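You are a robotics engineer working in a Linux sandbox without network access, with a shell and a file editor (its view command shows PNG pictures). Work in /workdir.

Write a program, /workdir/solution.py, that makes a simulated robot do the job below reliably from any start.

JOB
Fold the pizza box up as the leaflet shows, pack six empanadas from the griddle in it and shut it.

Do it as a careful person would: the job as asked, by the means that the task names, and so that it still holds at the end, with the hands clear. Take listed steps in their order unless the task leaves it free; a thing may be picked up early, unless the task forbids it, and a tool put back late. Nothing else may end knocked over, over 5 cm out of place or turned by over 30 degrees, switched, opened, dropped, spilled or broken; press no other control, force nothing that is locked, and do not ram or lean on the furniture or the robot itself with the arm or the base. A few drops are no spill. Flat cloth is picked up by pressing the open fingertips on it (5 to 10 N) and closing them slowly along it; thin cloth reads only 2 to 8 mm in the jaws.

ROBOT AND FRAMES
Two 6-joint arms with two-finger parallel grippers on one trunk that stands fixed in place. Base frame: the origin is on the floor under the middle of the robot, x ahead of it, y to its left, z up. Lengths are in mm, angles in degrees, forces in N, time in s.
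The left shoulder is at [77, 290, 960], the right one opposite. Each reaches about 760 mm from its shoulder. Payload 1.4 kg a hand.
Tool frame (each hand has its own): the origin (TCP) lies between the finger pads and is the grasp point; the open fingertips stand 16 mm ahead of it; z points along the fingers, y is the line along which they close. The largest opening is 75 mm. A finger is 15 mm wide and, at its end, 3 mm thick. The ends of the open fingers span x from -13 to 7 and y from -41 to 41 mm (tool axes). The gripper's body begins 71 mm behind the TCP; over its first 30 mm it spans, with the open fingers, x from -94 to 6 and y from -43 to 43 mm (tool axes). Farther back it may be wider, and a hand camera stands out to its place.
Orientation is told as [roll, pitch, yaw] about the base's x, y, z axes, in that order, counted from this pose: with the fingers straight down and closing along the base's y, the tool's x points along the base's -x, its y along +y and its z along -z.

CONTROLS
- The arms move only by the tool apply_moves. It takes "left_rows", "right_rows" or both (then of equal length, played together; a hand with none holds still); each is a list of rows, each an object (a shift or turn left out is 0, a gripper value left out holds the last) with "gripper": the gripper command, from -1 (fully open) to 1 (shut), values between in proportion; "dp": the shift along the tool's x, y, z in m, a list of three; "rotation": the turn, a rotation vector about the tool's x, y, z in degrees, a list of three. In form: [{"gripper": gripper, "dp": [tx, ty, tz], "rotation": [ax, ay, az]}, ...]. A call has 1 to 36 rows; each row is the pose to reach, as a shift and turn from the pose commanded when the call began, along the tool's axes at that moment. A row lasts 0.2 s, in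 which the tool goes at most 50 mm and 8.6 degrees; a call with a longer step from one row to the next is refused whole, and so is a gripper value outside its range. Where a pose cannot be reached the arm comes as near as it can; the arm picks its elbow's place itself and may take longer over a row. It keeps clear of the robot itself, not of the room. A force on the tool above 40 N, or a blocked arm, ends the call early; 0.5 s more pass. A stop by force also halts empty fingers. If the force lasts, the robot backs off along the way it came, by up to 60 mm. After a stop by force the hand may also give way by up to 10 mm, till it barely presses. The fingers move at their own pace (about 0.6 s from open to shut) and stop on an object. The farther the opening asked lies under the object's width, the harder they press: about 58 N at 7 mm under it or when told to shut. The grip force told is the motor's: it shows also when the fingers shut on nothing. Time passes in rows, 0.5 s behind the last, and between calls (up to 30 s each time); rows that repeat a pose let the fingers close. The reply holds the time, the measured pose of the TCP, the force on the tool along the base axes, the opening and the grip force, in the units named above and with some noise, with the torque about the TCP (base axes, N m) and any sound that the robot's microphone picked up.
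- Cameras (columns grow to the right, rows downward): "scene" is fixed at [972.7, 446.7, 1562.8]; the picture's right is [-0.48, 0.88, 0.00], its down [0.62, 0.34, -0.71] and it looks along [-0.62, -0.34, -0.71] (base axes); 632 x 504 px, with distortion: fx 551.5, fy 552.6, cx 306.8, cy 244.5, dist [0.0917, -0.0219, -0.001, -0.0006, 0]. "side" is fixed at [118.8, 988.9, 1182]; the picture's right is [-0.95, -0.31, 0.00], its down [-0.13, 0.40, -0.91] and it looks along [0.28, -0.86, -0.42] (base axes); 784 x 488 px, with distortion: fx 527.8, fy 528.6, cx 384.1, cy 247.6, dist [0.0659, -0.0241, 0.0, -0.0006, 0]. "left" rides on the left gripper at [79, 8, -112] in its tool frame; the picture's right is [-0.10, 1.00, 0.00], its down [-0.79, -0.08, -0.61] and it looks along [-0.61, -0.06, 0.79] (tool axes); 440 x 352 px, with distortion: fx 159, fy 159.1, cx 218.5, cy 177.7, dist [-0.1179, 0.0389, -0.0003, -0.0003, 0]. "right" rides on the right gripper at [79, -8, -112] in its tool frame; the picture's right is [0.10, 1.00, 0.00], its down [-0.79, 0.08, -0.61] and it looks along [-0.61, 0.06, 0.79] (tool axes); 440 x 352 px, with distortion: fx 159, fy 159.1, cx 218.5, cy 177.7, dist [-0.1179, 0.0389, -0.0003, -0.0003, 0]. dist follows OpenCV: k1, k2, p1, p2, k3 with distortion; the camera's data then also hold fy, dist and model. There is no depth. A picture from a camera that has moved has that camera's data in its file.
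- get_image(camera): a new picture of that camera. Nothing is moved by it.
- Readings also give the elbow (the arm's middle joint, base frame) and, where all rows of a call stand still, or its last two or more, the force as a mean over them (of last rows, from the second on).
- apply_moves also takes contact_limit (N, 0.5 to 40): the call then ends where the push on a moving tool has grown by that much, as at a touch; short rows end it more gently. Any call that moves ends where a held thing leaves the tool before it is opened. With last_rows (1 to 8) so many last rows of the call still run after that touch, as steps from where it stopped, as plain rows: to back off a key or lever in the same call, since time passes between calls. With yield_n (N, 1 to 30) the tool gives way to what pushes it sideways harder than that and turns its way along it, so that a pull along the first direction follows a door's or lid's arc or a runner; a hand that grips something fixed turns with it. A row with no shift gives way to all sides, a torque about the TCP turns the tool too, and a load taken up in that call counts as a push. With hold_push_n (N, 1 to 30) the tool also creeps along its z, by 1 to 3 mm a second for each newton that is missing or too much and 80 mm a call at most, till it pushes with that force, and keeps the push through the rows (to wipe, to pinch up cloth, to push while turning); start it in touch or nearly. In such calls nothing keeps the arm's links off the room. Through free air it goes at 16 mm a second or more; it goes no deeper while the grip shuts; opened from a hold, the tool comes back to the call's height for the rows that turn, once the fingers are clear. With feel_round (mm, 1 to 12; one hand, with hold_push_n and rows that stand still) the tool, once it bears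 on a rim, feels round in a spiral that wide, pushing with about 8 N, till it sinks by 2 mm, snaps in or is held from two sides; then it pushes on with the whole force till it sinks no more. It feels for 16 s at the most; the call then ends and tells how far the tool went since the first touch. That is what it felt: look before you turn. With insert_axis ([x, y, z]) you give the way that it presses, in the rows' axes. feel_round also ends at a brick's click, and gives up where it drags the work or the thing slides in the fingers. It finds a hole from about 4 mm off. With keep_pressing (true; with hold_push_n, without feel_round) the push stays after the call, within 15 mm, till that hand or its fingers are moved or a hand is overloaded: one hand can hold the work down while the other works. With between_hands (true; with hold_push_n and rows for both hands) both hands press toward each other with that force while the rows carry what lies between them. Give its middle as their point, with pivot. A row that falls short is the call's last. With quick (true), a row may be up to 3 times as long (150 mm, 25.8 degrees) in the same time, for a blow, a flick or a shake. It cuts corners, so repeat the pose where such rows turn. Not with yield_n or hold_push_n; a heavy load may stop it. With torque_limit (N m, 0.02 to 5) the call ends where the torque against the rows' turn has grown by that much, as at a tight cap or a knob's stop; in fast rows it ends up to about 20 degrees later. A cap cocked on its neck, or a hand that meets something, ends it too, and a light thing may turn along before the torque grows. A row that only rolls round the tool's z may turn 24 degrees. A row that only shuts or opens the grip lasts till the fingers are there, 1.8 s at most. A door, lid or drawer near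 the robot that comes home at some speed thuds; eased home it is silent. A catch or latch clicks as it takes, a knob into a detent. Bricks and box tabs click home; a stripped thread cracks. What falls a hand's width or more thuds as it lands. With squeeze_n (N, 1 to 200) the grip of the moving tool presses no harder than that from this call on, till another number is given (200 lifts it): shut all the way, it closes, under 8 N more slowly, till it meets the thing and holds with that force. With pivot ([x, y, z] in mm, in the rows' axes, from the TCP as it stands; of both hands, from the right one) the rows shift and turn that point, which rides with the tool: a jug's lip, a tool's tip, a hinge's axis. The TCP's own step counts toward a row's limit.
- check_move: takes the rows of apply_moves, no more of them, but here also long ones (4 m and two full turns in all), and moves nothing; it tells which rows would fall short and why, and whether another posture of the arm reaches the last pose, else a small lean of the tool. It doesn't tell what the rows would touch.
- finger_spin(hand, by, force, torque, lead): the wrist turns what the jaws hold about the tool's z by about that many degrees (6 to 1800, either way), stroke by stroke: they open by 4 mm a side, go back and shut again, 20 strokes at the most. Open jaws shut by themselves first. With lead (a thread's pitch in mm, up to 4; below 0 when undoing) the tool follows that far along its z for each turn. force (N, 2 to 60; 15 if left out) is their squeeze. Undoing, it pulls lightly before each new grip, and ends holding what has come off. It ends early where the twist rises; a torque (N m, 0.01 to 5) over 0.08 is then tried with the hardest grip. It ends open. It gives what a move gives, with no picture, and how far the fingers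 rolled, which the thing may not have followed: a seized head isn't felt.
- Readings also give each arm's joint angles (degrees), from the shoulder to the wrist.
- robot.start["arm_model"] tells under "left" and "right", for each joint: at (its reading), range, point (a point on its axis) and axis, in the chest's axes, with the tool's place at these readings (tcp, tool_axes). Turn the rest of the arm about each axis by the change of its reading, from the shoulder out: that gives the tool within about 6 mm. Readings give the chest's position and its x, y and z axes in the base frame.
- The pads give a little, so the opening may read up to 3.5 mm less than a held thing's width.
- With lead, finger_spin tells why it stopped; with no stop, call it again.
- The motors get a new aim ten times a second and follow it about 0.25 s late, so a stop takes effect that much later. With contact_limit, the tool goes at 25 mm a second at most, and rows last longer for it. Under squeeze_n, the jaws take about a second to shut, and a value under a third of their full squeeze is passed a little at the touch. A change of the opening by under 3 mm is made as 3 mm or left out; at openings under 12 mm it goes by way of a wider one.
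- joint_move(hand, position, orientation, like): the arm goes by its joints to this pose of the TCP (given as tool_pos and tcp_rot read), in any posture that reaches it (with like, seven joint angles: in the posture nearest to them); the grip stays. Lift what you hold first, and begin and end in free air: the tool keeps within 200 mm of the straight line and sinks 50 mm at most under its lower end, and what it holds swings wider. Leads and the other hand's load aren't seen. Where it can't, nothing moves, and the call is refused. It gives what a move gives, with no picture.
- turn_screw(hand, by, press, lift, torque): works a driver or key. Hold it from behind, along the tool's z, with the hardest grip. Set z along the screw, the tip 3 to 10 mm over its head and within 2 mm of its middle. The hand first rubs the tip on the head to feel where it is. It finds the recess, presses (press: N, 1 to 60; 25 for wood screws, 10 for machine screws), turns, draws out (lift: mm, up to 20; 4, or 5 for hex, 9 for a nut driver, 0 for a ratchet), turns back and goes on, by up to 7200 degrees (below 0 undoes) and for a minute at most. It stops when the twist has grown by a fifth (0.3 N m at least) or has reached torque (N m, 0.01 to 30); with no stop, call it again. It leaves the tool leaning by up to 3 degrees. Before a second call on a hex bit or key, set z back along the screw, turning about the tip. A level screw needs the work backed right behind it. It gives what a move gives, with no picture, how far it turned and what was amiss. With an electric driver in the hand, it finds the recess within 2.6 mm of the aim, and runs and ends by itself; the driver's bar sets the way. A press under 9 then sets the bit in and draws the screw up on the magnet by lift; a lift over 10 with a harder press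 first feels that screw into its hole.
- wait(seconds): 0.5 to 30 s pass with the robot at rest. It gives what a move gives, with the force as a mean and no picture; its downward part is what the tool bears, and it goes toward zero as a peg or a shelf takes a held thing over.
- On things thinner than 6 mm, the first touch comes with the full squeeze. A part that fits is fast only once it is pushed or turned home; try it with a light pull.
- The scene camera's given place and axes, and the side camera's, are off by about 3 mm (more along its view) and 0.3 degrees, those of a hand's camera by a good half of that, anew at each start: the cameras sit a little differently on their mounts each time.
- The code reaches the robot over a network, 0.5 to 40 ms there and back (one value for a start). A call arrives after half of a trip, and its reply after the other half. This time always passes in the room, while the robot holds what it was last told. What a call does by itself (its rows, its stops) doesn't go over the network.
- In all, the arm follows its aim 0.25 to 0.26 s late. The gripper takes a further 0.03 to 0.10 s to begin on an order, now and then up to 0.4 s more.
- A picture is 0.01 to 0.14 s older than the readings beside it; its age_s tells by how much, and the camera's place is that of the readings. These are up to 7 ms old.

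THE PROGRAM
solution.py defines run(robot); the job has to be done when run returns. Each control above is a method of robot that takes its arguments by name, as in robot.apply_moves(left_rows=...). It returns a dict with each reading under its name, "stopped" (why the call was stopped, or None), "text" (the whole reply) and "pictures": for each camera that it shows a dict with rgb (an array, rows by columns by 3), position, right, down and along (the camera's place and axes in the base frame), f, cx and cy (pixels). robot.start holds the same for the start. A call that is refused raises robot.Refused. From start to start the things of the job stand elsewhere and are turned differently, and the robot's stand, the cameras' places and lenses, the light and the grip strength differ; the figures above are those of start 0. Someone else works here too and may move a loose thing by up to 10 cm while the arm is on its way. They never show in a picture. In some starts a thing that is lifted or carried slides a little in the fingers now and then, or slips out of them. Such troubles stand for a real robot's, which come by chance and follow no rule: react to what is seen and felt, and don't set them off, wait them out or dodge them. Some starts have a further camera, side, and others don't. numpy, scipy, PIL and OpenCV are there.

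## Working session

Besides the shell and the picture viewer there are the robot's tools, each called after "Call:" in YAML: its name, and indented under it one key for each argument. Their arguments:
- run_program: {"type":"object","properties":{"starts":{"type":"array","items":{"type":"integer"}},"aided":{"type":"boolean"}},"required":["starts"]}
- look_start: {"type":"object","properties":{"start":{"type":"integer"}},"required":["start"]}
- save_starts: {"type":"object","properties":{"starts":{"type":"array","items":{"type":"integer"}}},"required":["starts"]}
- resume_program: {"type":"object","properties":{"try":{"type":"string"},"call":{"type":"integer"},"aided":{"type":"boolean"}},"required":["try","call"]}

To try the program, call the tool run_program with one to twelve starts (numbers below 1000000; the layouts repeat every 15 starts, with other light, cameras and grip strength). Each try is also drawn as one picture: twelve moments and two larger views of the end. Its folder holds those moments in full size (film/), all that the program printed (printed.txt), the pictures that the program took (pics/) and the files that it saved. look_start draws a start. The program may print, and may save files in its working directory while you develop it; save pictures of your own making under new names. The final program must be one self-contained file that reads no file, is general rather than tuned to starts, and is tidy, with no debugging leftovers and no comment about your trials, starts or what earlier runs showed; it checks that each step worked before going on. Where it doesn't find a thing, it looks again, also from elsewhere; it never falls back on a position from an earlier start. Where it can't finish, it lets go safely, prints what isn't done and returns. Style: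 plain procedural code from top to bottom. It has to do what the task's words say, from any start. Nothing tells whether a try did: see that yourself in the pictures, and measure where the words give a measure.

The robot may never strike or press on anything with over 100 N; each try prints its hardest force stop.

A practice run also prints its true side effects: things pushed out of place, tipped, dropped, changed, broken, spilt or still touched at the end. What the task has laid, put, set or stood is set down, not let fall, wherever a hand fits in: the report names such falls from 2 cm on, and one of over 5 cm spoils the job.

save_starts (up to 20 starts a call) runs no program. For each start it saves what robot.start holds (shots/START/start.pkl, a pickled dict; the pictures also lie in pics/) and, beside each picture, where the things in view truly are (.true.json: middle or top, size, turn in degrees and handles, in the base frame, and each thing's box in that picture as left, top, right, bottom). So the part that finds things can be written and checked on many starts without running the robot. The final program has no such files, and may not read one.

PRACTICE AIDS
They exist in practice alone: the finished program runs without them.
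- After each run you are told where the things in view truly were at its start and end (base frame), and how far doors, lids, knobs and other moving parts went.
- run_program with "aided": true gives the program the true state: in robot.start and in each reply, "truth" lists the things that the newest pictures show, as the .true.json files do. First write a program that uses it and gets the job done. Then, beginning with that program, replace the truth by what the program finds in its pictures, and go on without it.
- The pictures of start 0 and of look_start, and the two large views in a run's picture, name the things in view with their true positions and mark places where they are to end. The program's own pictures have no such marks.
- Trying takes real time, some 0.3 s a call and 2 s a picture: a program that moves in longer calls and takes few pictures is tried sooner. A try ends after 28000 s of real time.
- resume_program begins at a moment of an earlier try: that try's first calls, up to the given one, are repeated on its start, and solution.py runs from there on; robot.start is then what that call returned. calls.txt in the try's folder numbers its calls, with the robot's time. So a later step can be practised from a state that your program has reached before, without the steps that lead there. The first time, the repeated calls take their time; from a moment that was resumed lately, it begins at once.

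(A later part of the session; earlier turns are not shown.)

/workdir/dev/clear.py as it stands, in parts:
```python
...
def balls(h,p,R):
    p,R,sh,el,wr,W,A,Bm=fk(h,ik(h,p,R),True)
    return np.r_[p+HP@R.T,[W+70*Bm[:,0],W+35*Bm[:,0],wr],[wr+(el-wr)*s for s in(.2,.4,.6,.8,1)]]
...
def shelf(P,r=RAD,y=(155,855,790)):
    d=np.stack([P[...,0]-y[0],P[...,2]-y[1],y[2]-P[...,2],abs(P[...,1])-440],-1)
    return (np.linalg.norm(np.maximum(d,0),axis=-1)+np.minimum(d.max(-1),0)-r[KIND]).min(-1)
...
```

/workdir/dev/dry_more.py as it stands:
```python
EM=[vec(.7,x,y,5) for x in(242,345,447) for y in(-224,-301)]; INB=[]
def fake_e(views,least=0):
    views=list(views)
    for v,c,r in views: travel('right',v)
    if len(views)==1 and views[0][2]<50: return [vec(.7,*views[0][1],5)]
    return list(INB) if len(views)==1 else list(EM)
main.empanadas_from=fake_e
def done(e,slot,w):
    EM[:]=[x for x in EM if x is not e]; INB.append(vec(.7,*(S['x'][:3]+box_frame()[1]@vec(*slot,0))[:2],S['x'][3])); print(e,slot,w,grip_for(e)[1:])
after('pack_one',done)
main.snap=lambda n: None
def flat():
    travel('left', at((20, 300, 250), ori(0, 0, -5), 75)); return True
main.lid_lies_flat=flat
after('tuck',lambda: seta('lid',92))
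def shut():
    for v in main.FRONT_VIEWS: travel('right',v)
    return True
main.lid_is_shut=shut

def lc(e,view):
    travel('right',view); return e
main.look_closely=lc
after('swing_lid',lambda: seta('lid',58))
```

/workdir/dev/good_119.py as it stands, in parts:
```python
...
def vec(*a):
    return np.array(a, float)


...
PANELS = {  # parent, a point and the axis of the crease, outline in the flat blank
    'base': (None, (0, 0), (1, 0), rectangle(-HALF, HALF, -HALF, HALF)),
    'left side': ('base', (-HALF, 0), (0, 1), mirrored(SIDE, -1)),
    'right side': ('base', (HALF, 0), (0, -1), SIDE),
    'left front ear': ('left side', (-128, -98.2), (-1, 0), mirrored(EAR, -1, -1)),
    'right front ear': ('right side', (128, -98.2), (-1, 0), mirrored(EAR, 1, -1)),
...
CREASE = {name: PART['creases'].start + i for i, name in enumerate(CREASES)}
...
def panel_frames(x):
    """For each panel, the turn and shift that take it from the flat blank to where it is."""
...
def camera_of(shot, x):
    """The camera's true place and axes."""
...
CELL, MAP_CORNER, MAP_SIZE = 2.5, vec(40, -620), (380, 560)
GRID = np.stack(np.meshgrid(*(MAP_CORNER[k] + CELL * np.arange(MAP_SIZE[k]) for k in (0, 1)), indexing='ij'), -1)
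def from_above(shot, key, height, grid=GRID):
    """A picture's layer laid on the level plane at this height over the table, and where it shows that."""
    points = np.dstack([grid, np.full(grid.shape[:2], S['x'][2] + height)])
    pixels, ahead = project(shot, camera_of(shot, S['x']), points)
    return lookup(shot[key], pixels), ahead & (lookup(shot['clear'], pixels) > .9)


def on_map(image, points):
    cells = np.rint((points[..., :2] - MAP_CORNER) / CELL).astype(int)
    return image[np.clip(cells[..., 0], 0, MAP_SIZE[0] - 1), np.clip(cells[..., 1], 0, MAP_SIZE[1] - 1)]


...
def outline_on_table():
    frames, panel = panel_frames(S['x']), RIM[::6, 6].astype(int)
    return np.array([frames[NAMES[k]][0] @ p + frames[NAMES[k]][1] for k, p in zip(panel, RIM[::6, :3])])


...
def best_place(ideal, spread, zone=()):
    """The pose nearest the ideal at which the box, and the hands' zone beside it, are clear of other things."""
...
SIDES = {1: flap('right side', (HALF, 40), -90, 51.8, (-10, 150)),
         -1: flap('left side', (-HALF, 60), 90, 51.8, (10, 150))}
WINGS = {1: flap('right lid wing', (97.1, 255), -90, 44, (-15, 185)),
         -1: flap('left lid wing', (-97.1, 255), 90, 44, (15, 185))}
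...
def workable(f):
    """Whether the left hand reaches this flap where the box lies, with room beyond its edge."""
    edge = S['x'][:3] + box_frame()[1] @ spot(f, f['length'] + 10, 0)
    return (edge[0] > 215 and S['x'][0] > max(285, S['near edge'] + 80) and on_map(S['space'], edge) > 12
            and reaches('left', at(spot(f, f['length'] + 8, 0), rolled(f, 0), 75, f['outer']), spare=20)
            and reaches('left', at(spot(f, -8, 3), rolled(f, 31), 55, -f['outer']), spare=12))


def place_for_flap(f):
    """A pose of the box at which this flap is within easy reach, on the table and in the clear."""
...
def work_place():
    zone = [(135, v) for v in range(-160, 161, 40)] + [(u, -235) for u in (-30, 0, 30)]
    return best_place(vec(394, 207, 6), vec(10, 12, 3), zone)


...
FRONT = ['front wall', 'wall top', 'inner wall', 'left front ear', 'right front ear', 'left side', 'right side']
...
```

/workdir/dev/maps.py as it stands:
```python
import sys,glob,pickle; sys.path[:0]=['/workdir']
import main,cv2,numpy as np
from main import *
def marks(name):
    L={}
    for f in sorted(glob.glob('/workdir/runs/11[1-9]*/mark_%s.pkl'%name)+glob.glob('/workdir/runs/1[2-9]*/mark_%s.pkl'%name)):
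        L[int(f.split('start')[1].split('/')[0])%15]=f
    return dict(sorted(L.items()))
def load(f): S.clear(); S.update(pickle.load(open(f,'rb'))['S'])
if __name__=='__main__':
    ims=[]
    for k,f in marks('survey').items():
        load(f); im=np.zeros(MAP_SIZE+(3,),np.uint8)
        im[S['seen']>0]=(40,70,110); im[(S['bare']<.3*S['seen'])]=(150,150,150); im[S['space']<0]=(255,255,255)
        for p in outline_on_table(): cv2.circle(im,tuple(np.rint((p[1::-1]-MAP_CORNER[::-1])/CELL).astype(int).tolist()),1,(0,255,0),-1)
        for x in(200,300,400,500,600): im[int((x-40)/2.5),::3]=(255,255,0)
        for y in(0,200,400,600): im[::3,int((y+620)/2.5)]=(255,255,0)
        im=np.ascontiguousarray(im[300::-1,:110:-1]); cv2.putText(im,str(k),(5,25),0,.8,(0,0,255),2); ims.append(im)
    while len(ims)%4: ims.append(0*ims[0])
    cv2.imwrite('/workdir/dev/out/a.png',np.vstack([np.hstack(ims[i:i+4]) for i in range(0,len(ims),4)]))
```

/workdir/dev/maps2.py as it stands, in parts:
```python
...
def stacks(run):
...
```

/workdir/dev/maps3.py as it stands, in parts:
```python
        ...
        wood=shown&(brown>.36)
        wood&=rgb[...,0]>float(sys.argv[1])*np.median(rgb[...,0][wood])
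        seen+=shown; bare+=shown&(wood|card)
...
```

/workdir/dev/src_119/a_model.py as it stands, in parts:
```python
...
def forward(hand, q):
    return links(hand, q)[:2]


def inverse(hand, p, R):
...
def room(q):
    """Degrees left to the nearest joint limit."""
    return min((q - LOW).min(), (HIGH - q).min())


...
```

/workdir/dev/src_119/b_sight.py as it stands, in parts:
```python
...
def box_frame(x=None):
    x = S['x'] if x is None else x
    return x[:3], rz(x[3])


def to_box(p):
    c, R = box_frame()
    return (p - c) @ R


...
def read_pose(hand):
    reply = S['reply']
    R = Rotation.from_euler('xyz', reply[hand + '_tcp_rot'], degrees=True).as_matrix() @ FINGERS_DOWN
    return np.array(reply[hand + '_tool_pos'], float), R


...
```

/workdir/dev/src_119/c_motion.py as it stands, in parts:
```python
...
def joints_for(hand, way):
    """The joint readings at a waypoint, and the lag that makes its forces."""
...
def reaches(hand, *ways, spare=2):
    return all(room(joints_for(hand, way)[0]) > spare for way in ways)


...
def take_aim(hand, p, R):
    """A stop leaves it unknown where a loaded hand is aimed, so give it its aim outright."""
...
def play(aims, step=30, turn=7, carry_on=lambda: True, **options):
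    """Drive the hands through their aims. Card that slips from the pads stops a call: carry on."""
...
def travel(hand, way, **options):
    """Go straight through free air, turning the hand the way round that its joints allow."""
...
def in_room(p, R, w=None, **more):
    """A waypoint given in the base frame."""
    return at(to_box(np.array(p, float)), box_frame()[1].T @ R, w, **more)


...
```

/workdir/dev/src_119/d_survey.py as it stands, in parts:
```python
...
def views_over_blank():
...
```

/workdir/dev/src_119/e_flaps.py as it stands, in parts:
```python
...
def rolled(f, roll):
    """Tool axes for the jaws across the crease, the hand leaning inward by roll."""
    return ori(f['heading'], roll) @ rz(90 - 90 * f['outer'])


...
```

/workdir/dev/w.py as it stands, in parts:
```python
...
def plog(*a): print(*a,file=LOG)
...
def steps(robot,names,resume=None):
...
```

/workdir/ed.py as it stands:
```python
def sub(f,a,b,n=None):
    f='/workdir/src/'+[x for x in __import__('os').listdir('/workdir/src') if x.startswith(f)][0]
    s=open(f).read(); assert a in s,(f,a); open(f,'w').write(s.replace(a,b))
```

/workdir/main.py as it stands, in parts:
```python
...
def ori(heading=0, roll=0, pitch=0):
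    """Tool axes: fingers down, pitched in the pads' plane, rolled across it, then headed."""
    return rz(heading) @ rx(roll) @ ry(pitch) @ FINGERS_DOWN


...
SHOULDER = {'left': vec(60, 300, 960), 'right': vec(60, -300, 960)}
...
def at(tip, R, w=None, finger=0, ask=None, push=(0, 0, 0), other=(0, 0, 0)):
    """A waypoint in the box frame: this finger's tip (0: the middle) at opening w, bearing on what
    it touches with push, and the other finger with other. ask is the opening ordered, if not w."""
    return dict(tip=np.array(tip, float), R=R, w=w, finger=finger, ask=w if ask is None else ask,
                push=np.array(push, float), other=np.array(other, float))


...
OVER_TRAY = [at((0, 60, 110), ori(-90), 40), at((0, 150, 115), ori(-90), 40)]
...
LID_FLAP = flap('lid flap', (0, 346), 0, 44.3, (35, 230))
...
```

View /workdir/dev/out/a.png

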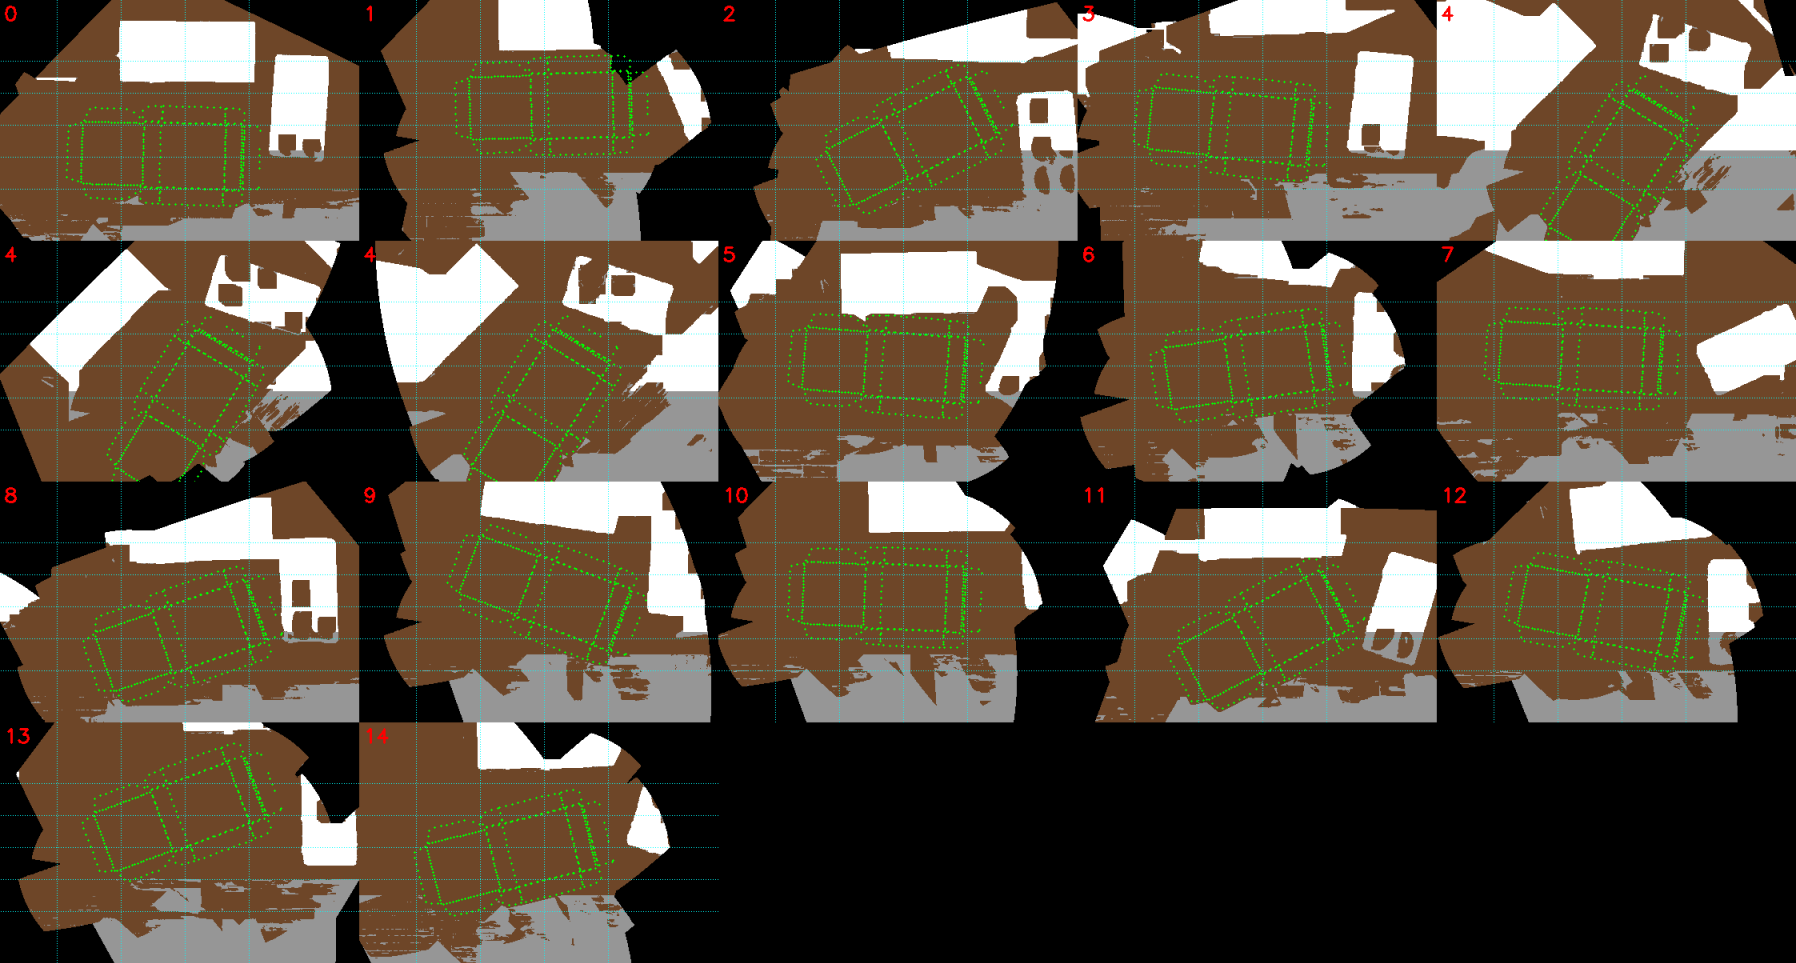

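```bash
cd /workdir; cat > /tmp/e.py <<'E'
from ed import sub
sub('d_','''    brown, shown = from_above(shot, 'brown', 0)
    eye = camera_of(shot, S['x'])[0]
    shown &= np.linalg.norm(GRID - eye[:2], axis=-1) < 1.5 * (eye[2] - S['x'][2])
''','''    (brown, shown), red = from_above(shot, 'brown', 0), from_above(shot, 'rgb', 0)[0][..., 0]
    eye = camera_of(shot, S['x'])[0]
    shown &= np.linalg.norm(GRID - eye[:2], axis=-1) < 1.5 * (eye[2] - S['x'][2])
    wood = shown & (brown > .36)
    if wood.any():
        wood &= red > .68 * np.median(red[wood])  # the griddle and the floor are darker
''')
sub('d_',"shown & ((brown > .36) | (cv2.dilate(card, np.ones((5, 5))) > 0))","wood | shown & (cv2.dilate(card, np.ones((5, 5))) > 0)")
sub('d_','''    taken = (S['bare'] < .3 * S['seen']) & ((GRID[..., 0] > 470) | ((GRID[..., 1] < 0) & (GRID[..., 0] > 320)))
    taken = cv2.morphologyEx(taken.astype(np.uint8), cv2.MORPH_OPEN, np.ones((5, 5)))
    taken = cv2.morphologyEx(taken, cv2.MORPH_CLOSE, np.ones((9, 9)))
''','''    map_space()
''')
sub('d_','''def survey():
    """Learn the left arm's errors, and how far each spot of the table is from the leaflet and the griddle."""
''','''def map_space():
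    """How far each spot of the table is from the leaflet and the griddle. Close by, the robot hides the table."""
    away = GRID[..., 0] > np.where(abs(GRID[..., 1] - 200) < 200, 470, 320)
    taken = cv2.morphologyEx((away & (S['bare'] < .3 * S['seen'])).astype(np.uint8), cv2.MORPH_OPEN, np.ones((3, 3)))
    taken = cv2.morphologyEx(taken, cv2.MORPH_CLOSE, np.ones((21, 21)))
    S['space'] = CELL * (cv2.distanceTransform(1 - taken, cv2.DIST_L2, 5) - cv2.distanceTransform(taken, cv2.DIST_L2, 5))


def survey():
    """Learn the left arm's errors and where the table is clear."""
''')
sub('d_','''    map_space()
    S['space'] = CELL * (cv2.distanceTransform(1 - taken, cv2.DIST_L2, 5) - cv2.distanceTransform(taken, cv2.DIST_L2, 5))
''','''    map_space()
''')
sub('e_','''    poses = ideal + np.stack(np.meshgrid(np.arange(-70, 41, 3), np.arange(-40, 41, 8), np.arange(-8, 9, 2)), -1).reshape(-1, 3)
''','''    poses = ideal + np.stack(np.meshgrid(np.arange(-70, 41, 3), np.arange(-40, 65, 8), np.arange(-8, 49, 2)), -1).reshape(-1, 3)
''')
E
PYTHONPATH=/workdir python3 /tmp/e.py; ./build; cat > dev/places.py <<'E'
import sys,glob,pickle; sys.path[:0]=['/workdir','/workdir/dev']
from maps import *
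import good_119 as old
R=pickle.load(open('/workdir/dev/out/stacks.pkl','rb'))
def remap(run):
    x0=S['x'].copy(); seen=np.zeros(MAP_SIZE); bare=np.zeros(MAP_SIZE)
    for rgb,shown,x in R[run]:
        rgb=rgb.astype(np.float32); brown=1-(rgb[...,2]+8)/(rgb[...,0]+8); card=np.zeros(MAP_SIZE,np.uint8)
        for name,(A,t) in panel_frames(x).items():
            corners=np.c_[PANELS[name][3],np.zeros(len(PANELS[name][3]))]@A.T+t
            cv2.fillConvexPoly(card,np.rint((corners[:,1::-1]-MAP_CORNER[::-1])/CELL).astype(np.int32),1)
        wood=shown&(brown>.36)
        if wood.any(): wood&=rgb[...,0]>.68*np.median(rgb[...,0][wood])
        seen+=shown; bare+=wood|shown&(cv2.dilate(card,np.ones((5,5)))>0)
    S['seen'],S['bare']=seen,bare; map_space()
def places(M):
    S=M.S; out=[]
    def up(a,*names):
        for n in names: S['x'][CREASE[n]]=a
    def note(p,f=None):
        S['x'][[0,1,3]]=p; out.append('%3d,%3d,%2d%s%3d'%(*p,' ' if f is None or M.workable(f) else '!',min(99,M.on_map(S['space'],M.outline_on_table()).min())))
    note(M.place_for_flap(M.SIDES[1]),M.SIDES[1]); up(80,'right side'); note(M.place_for_flap(M.SIDES[-1]),M.SIDES[-1]); up(80,'left side')
    note(M.work_place()); up(90,*FRONT,'left back ear','right back ear')
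    note(M.place_for_flap(M.WINGS[1]),M.WINGS[1]); up(90,'right lid wing'); note(M.place_for_flap(M.WINGS[-1]),M.WINGS[-1]); up(90,'left lid wing')
    note(M.place_for_flap(M.LID_FLAP),M.LID_FLAP); up(55,'lid flap')
    note(M.pack_place() if hasattr(M,'pack_place') else M.best_place(vec(388,58,3),vec(10,15,4),[(u,-120) for u in(-90,0,90)])); return out
if __name__=='__main__':
  for run in sorted(R,key=lambda a:int(a.split('start')[1])%15):
    f='/workdir/runs/%s/mark_survey.pkl'%run; load(f); old.S.clear(); old.S.update(pickle.load(open(f,'rb'))['S']); remap(run)
    a,b=places(old),places(main); print('%2d'%(int(run.split('start')[1])%15),' | '.join(a))
    if [x[:10] for x in a]!=[x[:10] for x in b]: print('  ',' | '.join(y if x[:10]!=y[:10] else ' '*len(y) for x,y in zip(a,b)))
E
python3 dev/places.py
```

```text
 0 360,207, 4  15 | 411,223, 2  10 | 384,207, 2  29 | 384, 75, 4  27 | 414, 75, 0  19 | 384, 75, 4  41 | 387, 58, 3  25
                  | 402,207, 2  12 |                | 381, 75, 4  26 |                |                | 387, 66, 3  23
 1 384,207, 4! 95 | 422,207, 0  98 | 393,207, 6  99 | 384, 75, 4! 99 | 422, 75, 0  99 | 384, 75, 4! 99 | 387, 58, 3  99
 2 384,207, 4  62 | 414,207, 0  82 | 393,207, 6  90 | 384, 75, 4  99 | 414, 75, 0  84 | 384, 75, 4  99 | 387, 58, 3  99
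 3 384,207, 4  73 | 414,207, 0  75 | 393,207, 6  67 | 384, 75, 4  47 | 414, 75, 0  50 | 384, 75, 4  47 | 387, 58, 3  30
 4 357,199, 8  10 | 366,167, 8!  7 | 375,199,12   8 | 384, 75, 4  14 | 411, 43, 2  10 | 384, 75, 4  29 | 387, 58, 3  34
   339,167,16   8 | 372,167,20!  5 | 369,183,22  10 |                | 408, 75, 6   8 |                | 393, 66, 1   8
 4 354,207, 8  10 | 363,175, 8!  7 | 372,207,12  10 | 381, 75, 4  10 | 408, 67, 4   8 | 384, 75, 4  27 | 387, 58, 3  29
   330,167,16  10 | 372,167,22!  7 | 369,167,22  10 | 384, 75, 4  10 | 405, 59, 4   8 |                |               
 4 357,207, 8  10 | 366,167, 8!  7 | 375,199,12  12 | 384, 75, 4  17 | 411, 51, 2   8 | 384, 75, 4  30 | 387, 58, 3  35
   351,167,14   8 | 372,167,18!  7 | 363,175,18   8 |                |                |                |               
 5 384,207, 4  25 | 414,207, 0  20 | 393,207, 6  52 | 384, 75, 4  55 | 414, 75, 0  50 | 384, 75, 4  57 | 387, 58, 3  40
 6 384,207, 4  85 | 414,207, 0  87 | 393,207, 6  80 | 384, 75, 4  59 | 414, 75, 0  62 | 384, 75, 4  59 | 387, 58, 3  42
 7 384,207, 4  47 | 414,207, 0  40 | 393,207, 6  45 | 384, 75, 4  18 | 414, 75, 0  12 | 384, 75, 4  18 | 387, 66, 5  10
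                  |                |                |                | 414, 83, 0  17 |                | 387, 74, 3  10
 8 366,207, 6  17 | 414,207, 0  15 | 387,207, 6  37 | 384, 75, 4  30 | 414, 75, 0  27 | 384, 75, 4  57 | 387, 58, 3  55
   363,207, 4  22 |                |                |                |                |                |               
 9 384,207, 4  97 | 414,207, 0  99 | 393,207, 6  99 | 384, 75, 4  99 | 414, 75, 0  99 | 384, 75, 4  99 | 387, 58, 3  99
10 384,207, 4  92 | 414,207, 0  99 | 393,207, 6  99 | 384, 75, 4  99 | 414, 75, 0  99 | 384, 75, 4  99 | 387, 58, 3  99
11 378,207, 4  16 | 414,191, 2  10 | 393,207, 6  13 | 384, 75, 4  42 | 414, 75, 0  37 | 384, 75, 4  67 | 387, 58, 3  65
                  | 408,199, 2   8 |                |                |                |                |               
12 384,207, 4  48 | 414,207, 0  55 | 393,207, 6  70 | 384, 75, 4  49 | 414, 75, 0  50 | 384, 75, 4  49 | 387, 58, 3  32
                  |                |                |                |                |                | 387, 66, 3  33
13 384,207, 4  99 | 414,207, 0  99 | 393,207, 6  99 | 384, 75, 4  99 | 414, 75, 0  99 | 384, 75, 4  99 | 387, 58, 3  99
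14 384,207, 4  90 | 414,207, 0  83 | 393,207, 6  93 | 384, 75, 4  65 | 414, 75, 0  57 | 384, 75, 4  65 | 387, 58, 3  47
```

```bash
cd /workdir; cat > solution.py <<'E'
import sys; sys.path.insert(0,'/workdir/dev')
from w import *
import clear
def sh(): return clear.shelf(clear.balls('left',*S['aim']['left']))
def test():
    f=SIDES[1]
    for how in ('x12','x40','z40','jm'):
        try: travel('left',in_room((330,250,900),ori(-31),75)); travel('left',at(f['view'],rolled(f,20),75))
        except Trouble as e: plog('T',e)
        take_aim('left',*read_pose('left')); p,R=S['aim']['left']; plog(how,'shelf',sh(),p)
        try:
            if how=='jm': take_aim('left',p+(60,0,30),R)
            else: play({'left':[(p+((40,0,0) if how[0]=='x' else (0,0,40)),R,None)]},step=int(how[1:])+1)
        except Trouble as e: plog('T2',e)
        plog('now',read_pose('left')[0],sh())
def run(robot): steps(robot,['find_blank',test])
E
```

```text
(no output)
```

Call:
run_program:
  starts: [4]
  aided: true

```text
start 4: the program ran to its end; ended at 23 s after 16 calls; force stops 0; side effects: none; picture: runs/122_start4/film.png
truly, at the start (base frame, mm): pizza box middle [331.0, 161.0, 741.0], turned 59.0 degrees; empanada middle [583.0, -19.0, 757.0], turned 69.0 degrees; pizza box inside top [330.0, 162.0, 743.0], turned 59.0 degrees; empanada middle [551.0, -117.0, 757.0], turned 76.0 degrees; empanada middle [625.0, -141.0, 757.0], turned 67.0 degrees; empanada middle [657.0, -44.0, 757.0], turned 78.0 degrees; empanada middle [689.0, 54.0, 757.0], turned 70.0 degrees; empanada middle [615.0, 78.0, 757.0], turned 77.0 degrees; pizza box left side middle [265.0, 52.0, 741.0], turned to 0.0 degrees (shut 90.0, open 0.0); pizza box back wall middle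 [223.0, 227.0, 741.0], turned to -0.0 degrees (shut 90.0, open 0.0); pizza box front wall middle [440.0, 95.0, 741.0], turned to -0.0 degrees (shut 90.0, open 0.0); pizza box left back ear middle [157.0, 119.0, 741.0], turned to 0.0 degrees (shut 90.0, open 0.0); pizza box right side middle [398.0, 269.0, 741.0], turned to 0.0 degrees (shut 90.0, open 0.0); pizza box left front ear middle [374.0, -14.0, 741.0], turned to -0.0 degrees (shut 90.0, open 0.0); pizza box wall top middle [465.0, 79.0, 741.0], turned to -0.0 degrees (shut 90.0, open 0.0); pizza box inner wall middle [489.0, 65.0, 741.0], turned to -0.0 degrees (shut 90.0, open 0.0)
truly, at the end (base frame, mm): pizza box middle [331.0, 161.0, 741.0], turned 59.0 degrees; empanada middle [583.0, -19.0, 757.0], turned 69.0 degrees; pizza box inside top [330.0, 162.0, 743.0], turned 59.0 degrees; empanada middle [551.0, -117.0, 757.0], turned 76.0 degrees; empanada middle [625.0, -141.0, 757.0], turned 67.0 degrees; empanada middle [657.0, -44.0, 757.0], turned 78.0 degrees; empanada middle [689.0, 54.0, 757.0], turned 70.0 degrees; empanada middle [615.0, 78.0, 757.0], turned 77.0 degrees; pizza box back wall middle [223.0, 227.0, 741.0], turned to -0.0 degrees (shut 90.0, open 0.0); pizza box right back ear middle [290.0, 335.0, 741.0], turned to 0.0 degrees (shut 90.0, open 0.0); pizza box right side middle [398.0, 269.0, 741.0], turned to 0.0 degrees (shut 90.0, open 0.0); pizza box left back ear middle [157.0, 119.0, 741.0], turned to 0.0 degrees (shut 90.0, open 0.0); pizza box lid middle [119.0, 291.0, 741.0], turned to -0.0 degrees (shut 90.0, open 0.0); pizza box left side middle [265.0, 52.0, 741.0], turned to 0.0 degrees (shut 90.0, open 0.0); pizza box right lid wing middle [177.0, 393.0, 741.0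], turned to 0.0 degrees (shut 90.0, open 0.0); pizza box front wall middle [440.0, 95.0, 741.0], turned to -0.0 degrees (shut 90.0, open 0.0)
truly, parts that move: pizza box left side turns from 90 (shut) to 0 (open) degrees: 0 at the start, 0 to 0 on the way, 0 at the end; pizza box back wall turns from 90 (shut) to 0 (open) degrees: -0 at the start, -0 to -0 on the way, -0 at the end; pizza box front wall turns from 90 (shut) to 0 (open) degrees: -0 at the start, -0 to -0 on the way, -0 at the end; pizza box left back ear turns from 90 (shut) to 0 (open) degrees: 0 at the start, 0 to 0 on the way, 0 at the end; pizza box right side turns from 90 (shut) to 0 (open) degrees: 0 at the start, 0 to 0 on the way, 0 at the end; pizza box left front ear turns from 90 (shut) to 0 (open) degrees: -0 at the start, -0 to -0 on the way, -0 at the end; pizza box wall top turns from 90 (shut) to 0 (open) degrees: -0 at the start, -0 to -0 on the way, -0 at the end; pizza box inner wall turns from 90 (shut) to 0 (open) degrees: -0 at the start, -0 to -0 on the way, -0 at the end
```

```bash
cd /workdir; tail -n +6 runs/122_start4/log.txt | cut -c1-260
```

```text
MARK find_blank 0
.1 test/travel:8 l[33,45,158][108,46,157] F[0,7,-1] w75/0 
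2 test/travel:8 l[-40,141,90][31,141,113] F[-24,28,-8] w75/0  left hand out of reach, : row 6 (row 6: the arm would meet the robot's body; short by 13.0 mm and 2.0 degrees)
T a move fell short
3 test/take_aim:603 
x12 shelf 35.619545197303104 [207.9 222.  854.2]
4 test:13 l[-20,109,88][51,109,111] F[0,-1,1] w75/0 
now [246.1 222.3 852.8] 71.56606788097031
.5 test/travel:8 l[34,48,157][109,49,158] F[3,-8,4] w75/0 
6 test/travel:8 l[-39,141,90][32,141,113] F[-27,25,-8] w75/0  left hand out of reach, : row 6 (row 6: the arm would meet the robot's body; short by 13.0 mm and 2.0 degrees)
T a move fell short
7 test/take_aim:603 
x40 shelf 35.84232500824681 [208.2 223.1 853.8]
8 test:13 l[-20,109,89][51,109,112] F[2,-3,0] w75/0 
now [245.9 222.5 853.6] 71.4822994509805
.9 test/travel:8 l[35,46,157][110,47,158] F[2,-4,3] w75/0 
10 test/travel:8 l[-40,140,86][31,140,109] F[-23,27,-3] w75/0  left hand out of reach, : row 6 (row 6: the arm would meet the robot's body; short by 12.0 mm and 2.0 degrees)
T a move fell short
11 test/take_aim:603 
z40 shelf 35.68694254745323 [208.5 222.  850.3]
12 test:13 l[-41,142,126][31,142,149] F[1,-3,1] w75/0 
now [206.3 222.5 889.9] 50.430702486903115
.13 test/travel:8 l[35,46,157][110,46,157] F[1,-3,3] w75/0 
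14 test/travel:8 l[-40,141,87][31,140,111] F[-19,26,-4] w75/0  left hand out of reach, : row 6 (row 6: the arm would meet the robot's body; short by 10.0 mm and 1.0 degrees)
T a move fell short
15 test/take_aim:603 
jm shelf 35.468724140679356 [208.2 222.1 851.8]
16 test/take_aim:603 
now [267.5 221.3 880.8] 100.5546265184722
>> END t23/21 box 332,164,58 err [ 1.  3. -1.]  
```

```bash
cd /workdir; cat > /tmp/t.py <<'E'
import sys; sys.path[:0]=['/workdir','/workdir/dev']
from maps import *
np.set_printoptions(precision=0,suppress=True,linewidth=200)
load('/workdir/runs/121_start4/mark_survey.pkl')
R=box_frame()[1]@rolled(SIDES[1],18); p=vec(208,222,852); c=p+R@vec(79,8,-112); print(c,np.linalg.norm((c-SHOULDER['left'])[:2]),inverse('left',p,R))
def cam(h,w):
    p,R=forward(h,joints_for(h,w)[0]); c=p+R@vec(79,0,-112); return np.linalg.norm((c-SHOULDER[h])[:2])
for k,f in marks('survey').items():
    load(f); print(k,S['x'][[0,1,3]],[int(cam('left',at(F['view'],rolled(F,20),75))) for F in SIDES.values()],[workable(F) for F in SIDES.values()],int(min(cam('left',v) for v in views_over_blank())),[int(cam('left',v)) for v in OVER_TRAY])
for k,f in marks('fold_lid_flaps').items():
    load(f); print(k,S['x'][[0,1,3]],[int(cam('left',at(F['view'],rolled(F,20),75))) for F in (*WINGS.values(),LID_FLAP)])
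E
python3 /tmp/t.py
```

```text
[127. 240. 961.] 89.41881367900669 [ 42.  -2. 140.  46. 108.  11.]
0 [304. 177.  -2.] [225, 318] [True, np.False_] 187 [246, 271]
1 [462.  87.   2.] [343, 449] [False, False] 267 [404, 396]
2 [391.  90.  27.] [179, 271] [True, True] 158 [280, 224]
3 [389. 208.  -6.] [320, 418] [True, True] 254 [336, 368]
4 [331. 164.  58.] [84, 101] [True, np.False_] 152 [165, 75]
5 [398. 165.  -4.] [322, 422] [np.False_, True] 276 [354, 372]
6 [409. 155.   8.] [276, 383] [True, True] 251 [332, 329]
7 [423. 235.  -3.] [364, 457] [True, True] 295 [377, 409]
8 [338. 126.  19.] [161, 271] [True, np.False_] 181 [245, 216]
9 [413. 109. -20.] [386, 482] [False, True] 265 [408, 434]
10 [429. 168.  -3.] [348, 447] [False, True] 294 [382, 398]
11 [352. 111.  27.] [146, 242] [True, np.False_] 171 [242, 193]
12 [372. 169. -11.] [320, 413] [True, True] 247 [336, 366]
13 [536. 128.  20.] [352, 437] [False, False] 276 [432, 402]
14 [400. 210.  14.] [262, 366] [True, True] 252 [310, 314]
0 [384.  68.   4.] [247, 361, 267]
1 [384.  70.   4.] [252, 368, 275]
2 [383.  70.   4.] [241, 358, 268]
3 [383.  69.   4.] [238, 358, 270]
5 [386.  70.   5.] [255, 370, 273]
6 [383.  70.   4.] [253, 370, 276]
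7 [384.  70.   4.] [253, 367, 281]
8 [385.  69.   4.] [255, 376, 273]
9 [384.  70.   4.] [252, 368, 269]
10 [384.  70.   4.] [258, 371, 273]
11 [383.  70.   4.] [257, 370, 273]
12 [383.  70.   4.] [246, 360, 267]
13 [384.  71.   4.] [254, 369, 275]
14 [383.  70.   4.] [251, 366, 272]
```

```bash
cd /workdir; cat > /tmp/e.py <<'E'
from ed import sub
sub('c_','''def reaches(hand, *ways, spare=2):
    return all(room(joints_for(hand, way)[0]) > spare for way in ways)
''','''def reaches(hand, *ways, spare=2):
    """Whether the joints have some degrees to spare there, and the hand's camera stays off its shoulder."""
    for way in ways:
        q = joints_for(hand, way)[0]
        p, R = forward(hand, q)
        if room(q) <= spare or np.linalg.norm((p + R @ CAMERA - SHOULDER[hand])[:2]) < 120:
            return False
    return True
''')
sub('a_','''TIP = 16       # from the TCP to the fingertips
''','''TIP = 16       # from the TCP to the fingertips
CAMERA = vec(79, 0, -112)
''')
sub('h_',"R @ vec(79, 0, -128))","R @ (CAMERA - (0, 0, TIP)))")
sub('e_','''    """After a stop: let go with both hands and rise."""''','''    """After a stop: let go with both hands, rise and keep away from the trunk."""''')
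sub('e_','''            rise = max(0, S['x'][2] + 110 - p[2]) * UP
            try:
                play({hand: [(p, R, ask)] * 3 + [(p + rise, R, ask)] * 2}, step=15)
''','''            risen = np.maximum(p, (-np.inf, -np.inf, S['x'][2] + 110))
            try:
                play({hand: [(p, R, ask)] * 3 + [(risen, R, ask), (np.maximum(risen, (260, -np.inf, 0)), R, ask)]}, step=15)
''')
sub('e_','''    crowded = np.maximum(0, 10 - on_map(S['space'], spots).min(1))
    return poses[((((poses - ideal) / spread) ** 2).sum(1) + (crowded / 2) ** 2).argmin()]
''','''    space = np.minimum(on_map(S['space'], spots).min(1), spots[:, -len(zone):, 0].min(1) - NEAREST_WORK)
    crowded = (np.maximum(0, 10 - space) / 2) ** 2 + (5 * np.maximum(0, 4 - space)) ** 2
    return poses[((((poses - ideal) / spread) ** 2).sum(1) + crowded).argmin()]
''')
sub('e_','''def best_place(ideal, spread, zone=()):''','''NEAREST_WORK = 215  # nearer than this the hand meets the trunk


def best_place(ideal, spread, zone):''')
sub('e_',"np.vstack([to_box(outline_on_table())[:, :2], np.reshape(zone, (-1, 2))])","np.vstack([to_box(outline_on_table())[:, :2], zone])")
sub('e_',"edge[0] > 215 and","edge[0] > NEAREST_WORK and")
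sub('e_','''    aslant = [view for view in (at(f['view'], rolled(f, roll), 75) for roll in (20, 12, 4, -4)) if reaches('left', view)]
''','''    aslant = [at(f['view'] - (0, nearer, 0), rolled(f, roll), 75) for nearer in (0, 100) for roll in (20, 12, 4, -4)]
    aslant = [view for view in aslant if reaches('left', view)]
''')
E
PYTHONPATH=/workdir python3 /tmp/e.py; ./build; python3 dev/places.py
```

```text
 0 360,207, 4  15 | 411,223, 2  10 | 384,207, 2  29 | 384, 75, 4  27 | 414, 75, 0  19 | 384, 75, 4  41 | 387, 58, 3  25
                  | 402,207, 2  12 |                | 381, 75, 4  26 |                |                | 387, 66, 3  23
 1 384,207, 4! 95 | 422,207, 0  98 | 393,207, 6  99 | 384, 75, 4! 99 | 422, 75, 0  99 | 384, 75, 4! 99 | 387, 58, 3  99
 2 384,207, 4  62 | 414,207, 0  82 | 393,207, 6  90 | 384, 75, 4  99 | 414, 75, 0  84 | 384, 75, 4  99 | 387, 58, 3  99
 3 384,207, 4  73 | 414,207, 0  75 | 393,207, 6  67 | 384, 75, 4  47 | 414, 75, 0  50 | 384, 75, 4  47 | 387, 58, 3  30
 4 357,199, 8  10 | 366,167, 8!  7 | 375,199,12   8 | 384, 75, 4  14 | 411, 43, 2  10 | 384, 75, 4  29 | 387, 58, 3  34
   339,167,16   8 | 411,255,44   5 | 369,183,22  10 |                | 393, 67, 2   8 |                | 393, 66, 1   8
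 4 354,207, 8  10 | 363,175, 8!  7 | 372,207,12  10 | 381, 75, 4  10 | 408, 67, 4   8 | 384, 75, 4  27 | 387, 58, 3  29
   330,167,16  10 | 411,239,44   3 | 369,167,22  10 | 384, 75, 4  10 | 405, 59, 4   8 |                |               
 4 357,207, 8  10 | 366,167, 8!  7 | 375,199,12  12 | 384, 75, 4  17 | 411, 51, 2   8 | 384, 75, 4  30 | 387, 58, 3  35
   351,167,14   8 | 420,255,38   5 | 363,175,18   8 |                |                |                |               
 5 384,207, 4  25 | 414,207, 0  20 | 393,207, 6  52 | 384, 75, 4  55 | 414, 75, 0  50 | 384, 75, 4  57 | 387, 58, 3  40
 6 384,207, 4  85 | 414,207, 0  87 | 393,207, 6  80 | 384, 75, 4  59 | 414, 75, 0  62 | 384, 75, 4  59 | 387, 58, 3  42
 7 384,207, 4  47 | 414,207, 0  40 | 393,207, 6  45 | 384, 75, 4  18 | 414, 75, 0  12 | 384, 75, 4  18 | 387, 66, 5  10
                  |                |                |                | 414, 83, 0  17 |                | 387, 74, 3  10
 8 366,207, 6  17 | 414,207, 0  15 | 387,207, 6  37 | 384, 75, 4  30 | 414, 75, 0  27 | 384, 75, 4  57 | 387, 58, 3  55
   363,207, 4  22 |                |                |                |                |                |               
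 9 384,207, 4  97 | 414,207, 0  99 | 393,207, 6  99 | 384, 75, 4  99 | 414, 75, 0  99 | 384, 75, 4  99 | 387, 58, 3  99
10 384,207, 4  92 | 414,207, 0  99 | 393,207, 6  99 | 384, 75, 4  99 | 414, 75, 0  99 | 384, 75, 4  99 | 387, 58, 3  99
11 378,207, 4  16 | 414,191, 2  10 | 393,207, 6  13 | 384, 75, 4  42 | 414, 75, 0  37 | 384, 75, 4  67 | 387, 58, 3  65
                  | 408,199, 2   8 |                |                |                |                |               
12 384,207, 4  48 | 414,207, 0  55 | 393,207, 6  70 | 384, 75, 4  49 | 414, 75, 0  50 | 384, 75, 4  49 | 387, 58, 3  32
                  |                |                |                |                |                | 387, 66, 3  33
13 384,207, 4  99 | 414,207, 0  99 | 393,207, 6  99 | 384, 75, 4  99 | 414, 75, 0  99 | 384, 75, 4  99 | 387, 58, 3  99
14 384,207, 4  90 | 414,207, 0  83 | 393,207, 6  93 | 384, 75, 4  65 | 414, 75, 0  57 | 384, 75, 4  65 | 387, 58, 3  47
```

```bash
cd /workdir; python3 - <<'E'
s=open('dry').read()
s=s.replace("            if sh<15: note","""            if '_start4' in sys.argv[1] or '_start19' in sys.argv[1] or '_start34' in sys.argv[1]:
                for h,bb in zip(P0,b):
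                    X=np.vstack([handpts(h),bb]); r=np.r_[np.zeros(len(X)-len(bb)),clear.RAD[clear.KIND]*(clear.KIND!=3)*(clear.KIND!=4)*(clear.KIND!=0)]; t=(X[:,:2]-(655,285))@(-.682,.731)
                    dd=np.hypot(np.maximum(0,-t),np.maximum(0,666+.27*(X[:,2]-740)-X[:,:2]@(.731,.682)))-r
                    if dd.min()<25: note('leaflet '+h,dd.min(),X[dd.argmin()])
                    cc=np.linalg.norm((P[h][0]+P[h][1]@main.CAMERA-SHOULDER[h])[:2])
                    if cc<115: note('camera '+h,cc)
            if sh<15: note""")
open('dry','w').write(s)
open('dev/dry_more.py','a').write('''
if sys.argv[1].startswith('121'):
    import places; places.remap(sys.argv[1])
''')
E
./dry 121_start4 survey fold_sides to_work_place fold_ears fold_front fold_lid_flaps "bring_to(vec(393,66,1))" shut_lid 2>&1 | cut -c1-200
```

```text
fold_sides calls 67, 156 s, pictures 22 box [420. 255.  38.]
to_work_place calls 83, 195 s, pictures 34 box [363. 175.  18.]
fold_ears calls 122, 289 s, pictures 42 box [363. 175.  18.]
fold_front calls 169, 381 s, pictures 45 box [363. 175.  18.]
fold_lid_flaps calls 268, 613 s, pictures 79 box [384.  75.   4.]
bring_to(vec(393,66,1)) calls 268, 613 s, pictures 79 box [384.  75.   4.]
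shut_lid calls 302, 718 s, pictures 82 box [384.  75.   4.]
fold_ears:1190/fold_ear:1166/sweep_ear:1148 shelf -23 [array([196., 273., 779.]), array([404.,  30., 758.])]
fold_ears:1190/fold_ear:1166/sweep_ear:1149 shelf -5 [array([214., 279., 779.]), array([404.,  30., 758.])]
fold_front:1362/crease_front:1246/nudge_left_side:1228 shelf 12 [array([217., 182., 791.]), array([390.,  38., 758.])]
fold_front:1362/crease_front:1246/nudge_left_side:1228 gap 23 [array([-102.,   52.,   51.]), array([ -17., -138.,   16.])]
fold_front:1374/seat_tabs:1333 gap 25 [array([ 86., -98.,  68.]), array([ -36., -105.,   18.])]
fold_front:1374/seat_tabs:1336/set_jaws:652 gap 25 [array([ 86., -98.,  70.]), array([ -36., -105.,   18.])]
fold_front:1374/seat_tabs:1337/set_jaws:652 gap 25 [array([ 86., -98.,  70.]), array([ -36., -105.,   18.])]
fold_front:1374/seat_tabs:1338/bear_down:1321 gap 25 [array([ 86., -98.,  68.]), array([ -36., -105.,   18.])]
fold_front:1374/seat_tabs:1340 gap 25 [array([ 86., -98.,  68.]), array([ -36., -105.,   18.])]
fold_front:1374/seat_tabs:1342/set_jaws:652 gap 25 [array([ 86., -98.,  68.]), array([ -36., -105.,   18.])]
fold_front:1374/seat_tabs:1343/bear_down:1321 gap 25 [array([ 86., -98.,  68.]), array([ -36., -105.,   18.])]
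fold_front:1374/seat_tabs:1344 gap 25 [array([ 86., -98.,  68.]), array([ -36., -105.,   18.])]
fold_lid_flaps:1388/fold_flap:1095/crack:987 leaflet left 6 [491. 467. 805.]
fold_lid_flaps:1388/fold_flap:1095/crack:989 leaflet left 7 [491. 467. 807.]
fold_lid_flaps:1388/fold_flap:1095/crack:997 leaflet left 14 [491. 459. 812.]
fold_lid_flaps:1388/fold_flap:1097/raise_flap:1016 leaflet left 8 [491. 466. 806.]
fold_lid_flaps:1388/fold_flap:1097/raise_flap:1020 leaflet left 13 [490. 468. 833.]
fold_lid_flaps:1388/fold_flap:1099/raise_flap:1016 leaflet left 21 [456. 483. 806.]
shut_lid:1717/lift_lid:1620 leaflet left 24 [412. 537. 833.]
shut_lid:1718/swing_lid:1645 leaflet left 0 [399. 586. 819.]
```

```bash
cd /workdir; sed -i 's/wood&=rgb\[...,0\]>float(sys.argv\[1\])\*np.median(rgb\[...,0\]\[wood\])/wood\&=(rgb[...,0]>float(sys.argv[1])*np.median(rgb[...,0][wood]))|(brown>np.median(brown[wood])-float(sys.argv[3]))/' dev/maps3.py; python3 dev/maps3.py .68 .3 .12 2>/dev/null; ./dry 119_start69 to_work_place fold_ears fold_front fold_lid_flaps 2>&1 | cut -c1-160 | awk '!s[$2 $3]++'
```

```text
fold_ears calls 39, 96 s, pictures 8 box [389. 208.   5.]
fold_front calls 86, 188 s, pictures 11 box [389. 208.   5.]
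fold_lid_flaps calls 185, 420 s, pictures 45 box [384.  75.   4.]
fold_ears:1192/fold_ear:1159/travel:668 gap 27 [array([  62., -113.,  137.]), array([ -69., -198.,  123.])]
fold_ears:1192/fold_ear:1165/hold:1127/travel:668 gap 17 [array([  62., -113.,  137.]), array([ -76., -175.,  118.])]
fold_ears:1192/fold_ear:1166/sweep_ear:1149 gap 14 [array([  68., -132.,   49.]), array([ -76., -174.,   26.])]
fold_ears:1193/travel:668 gap 26 [array([ 58., -99., 138.]), array([ -76., -175.,  118.])]
fold_ears:1194/fold_ear:1166/sweep_ear:1148 shelf 10 [array([392., 261., 759.]), array([241.,  68., 783.])]
fold_ears:1194/fold_ear:1166/sweep_ear:1149 shelf 14 [array([392., 261., 759.]), array([260.,  68., 783.])]
fold_front:1362/crease_front:1246/nudge_left_side:1228 gap 13 [array([-96.,  52.,  55.]), array([ -21., -116.,   30.])]
```

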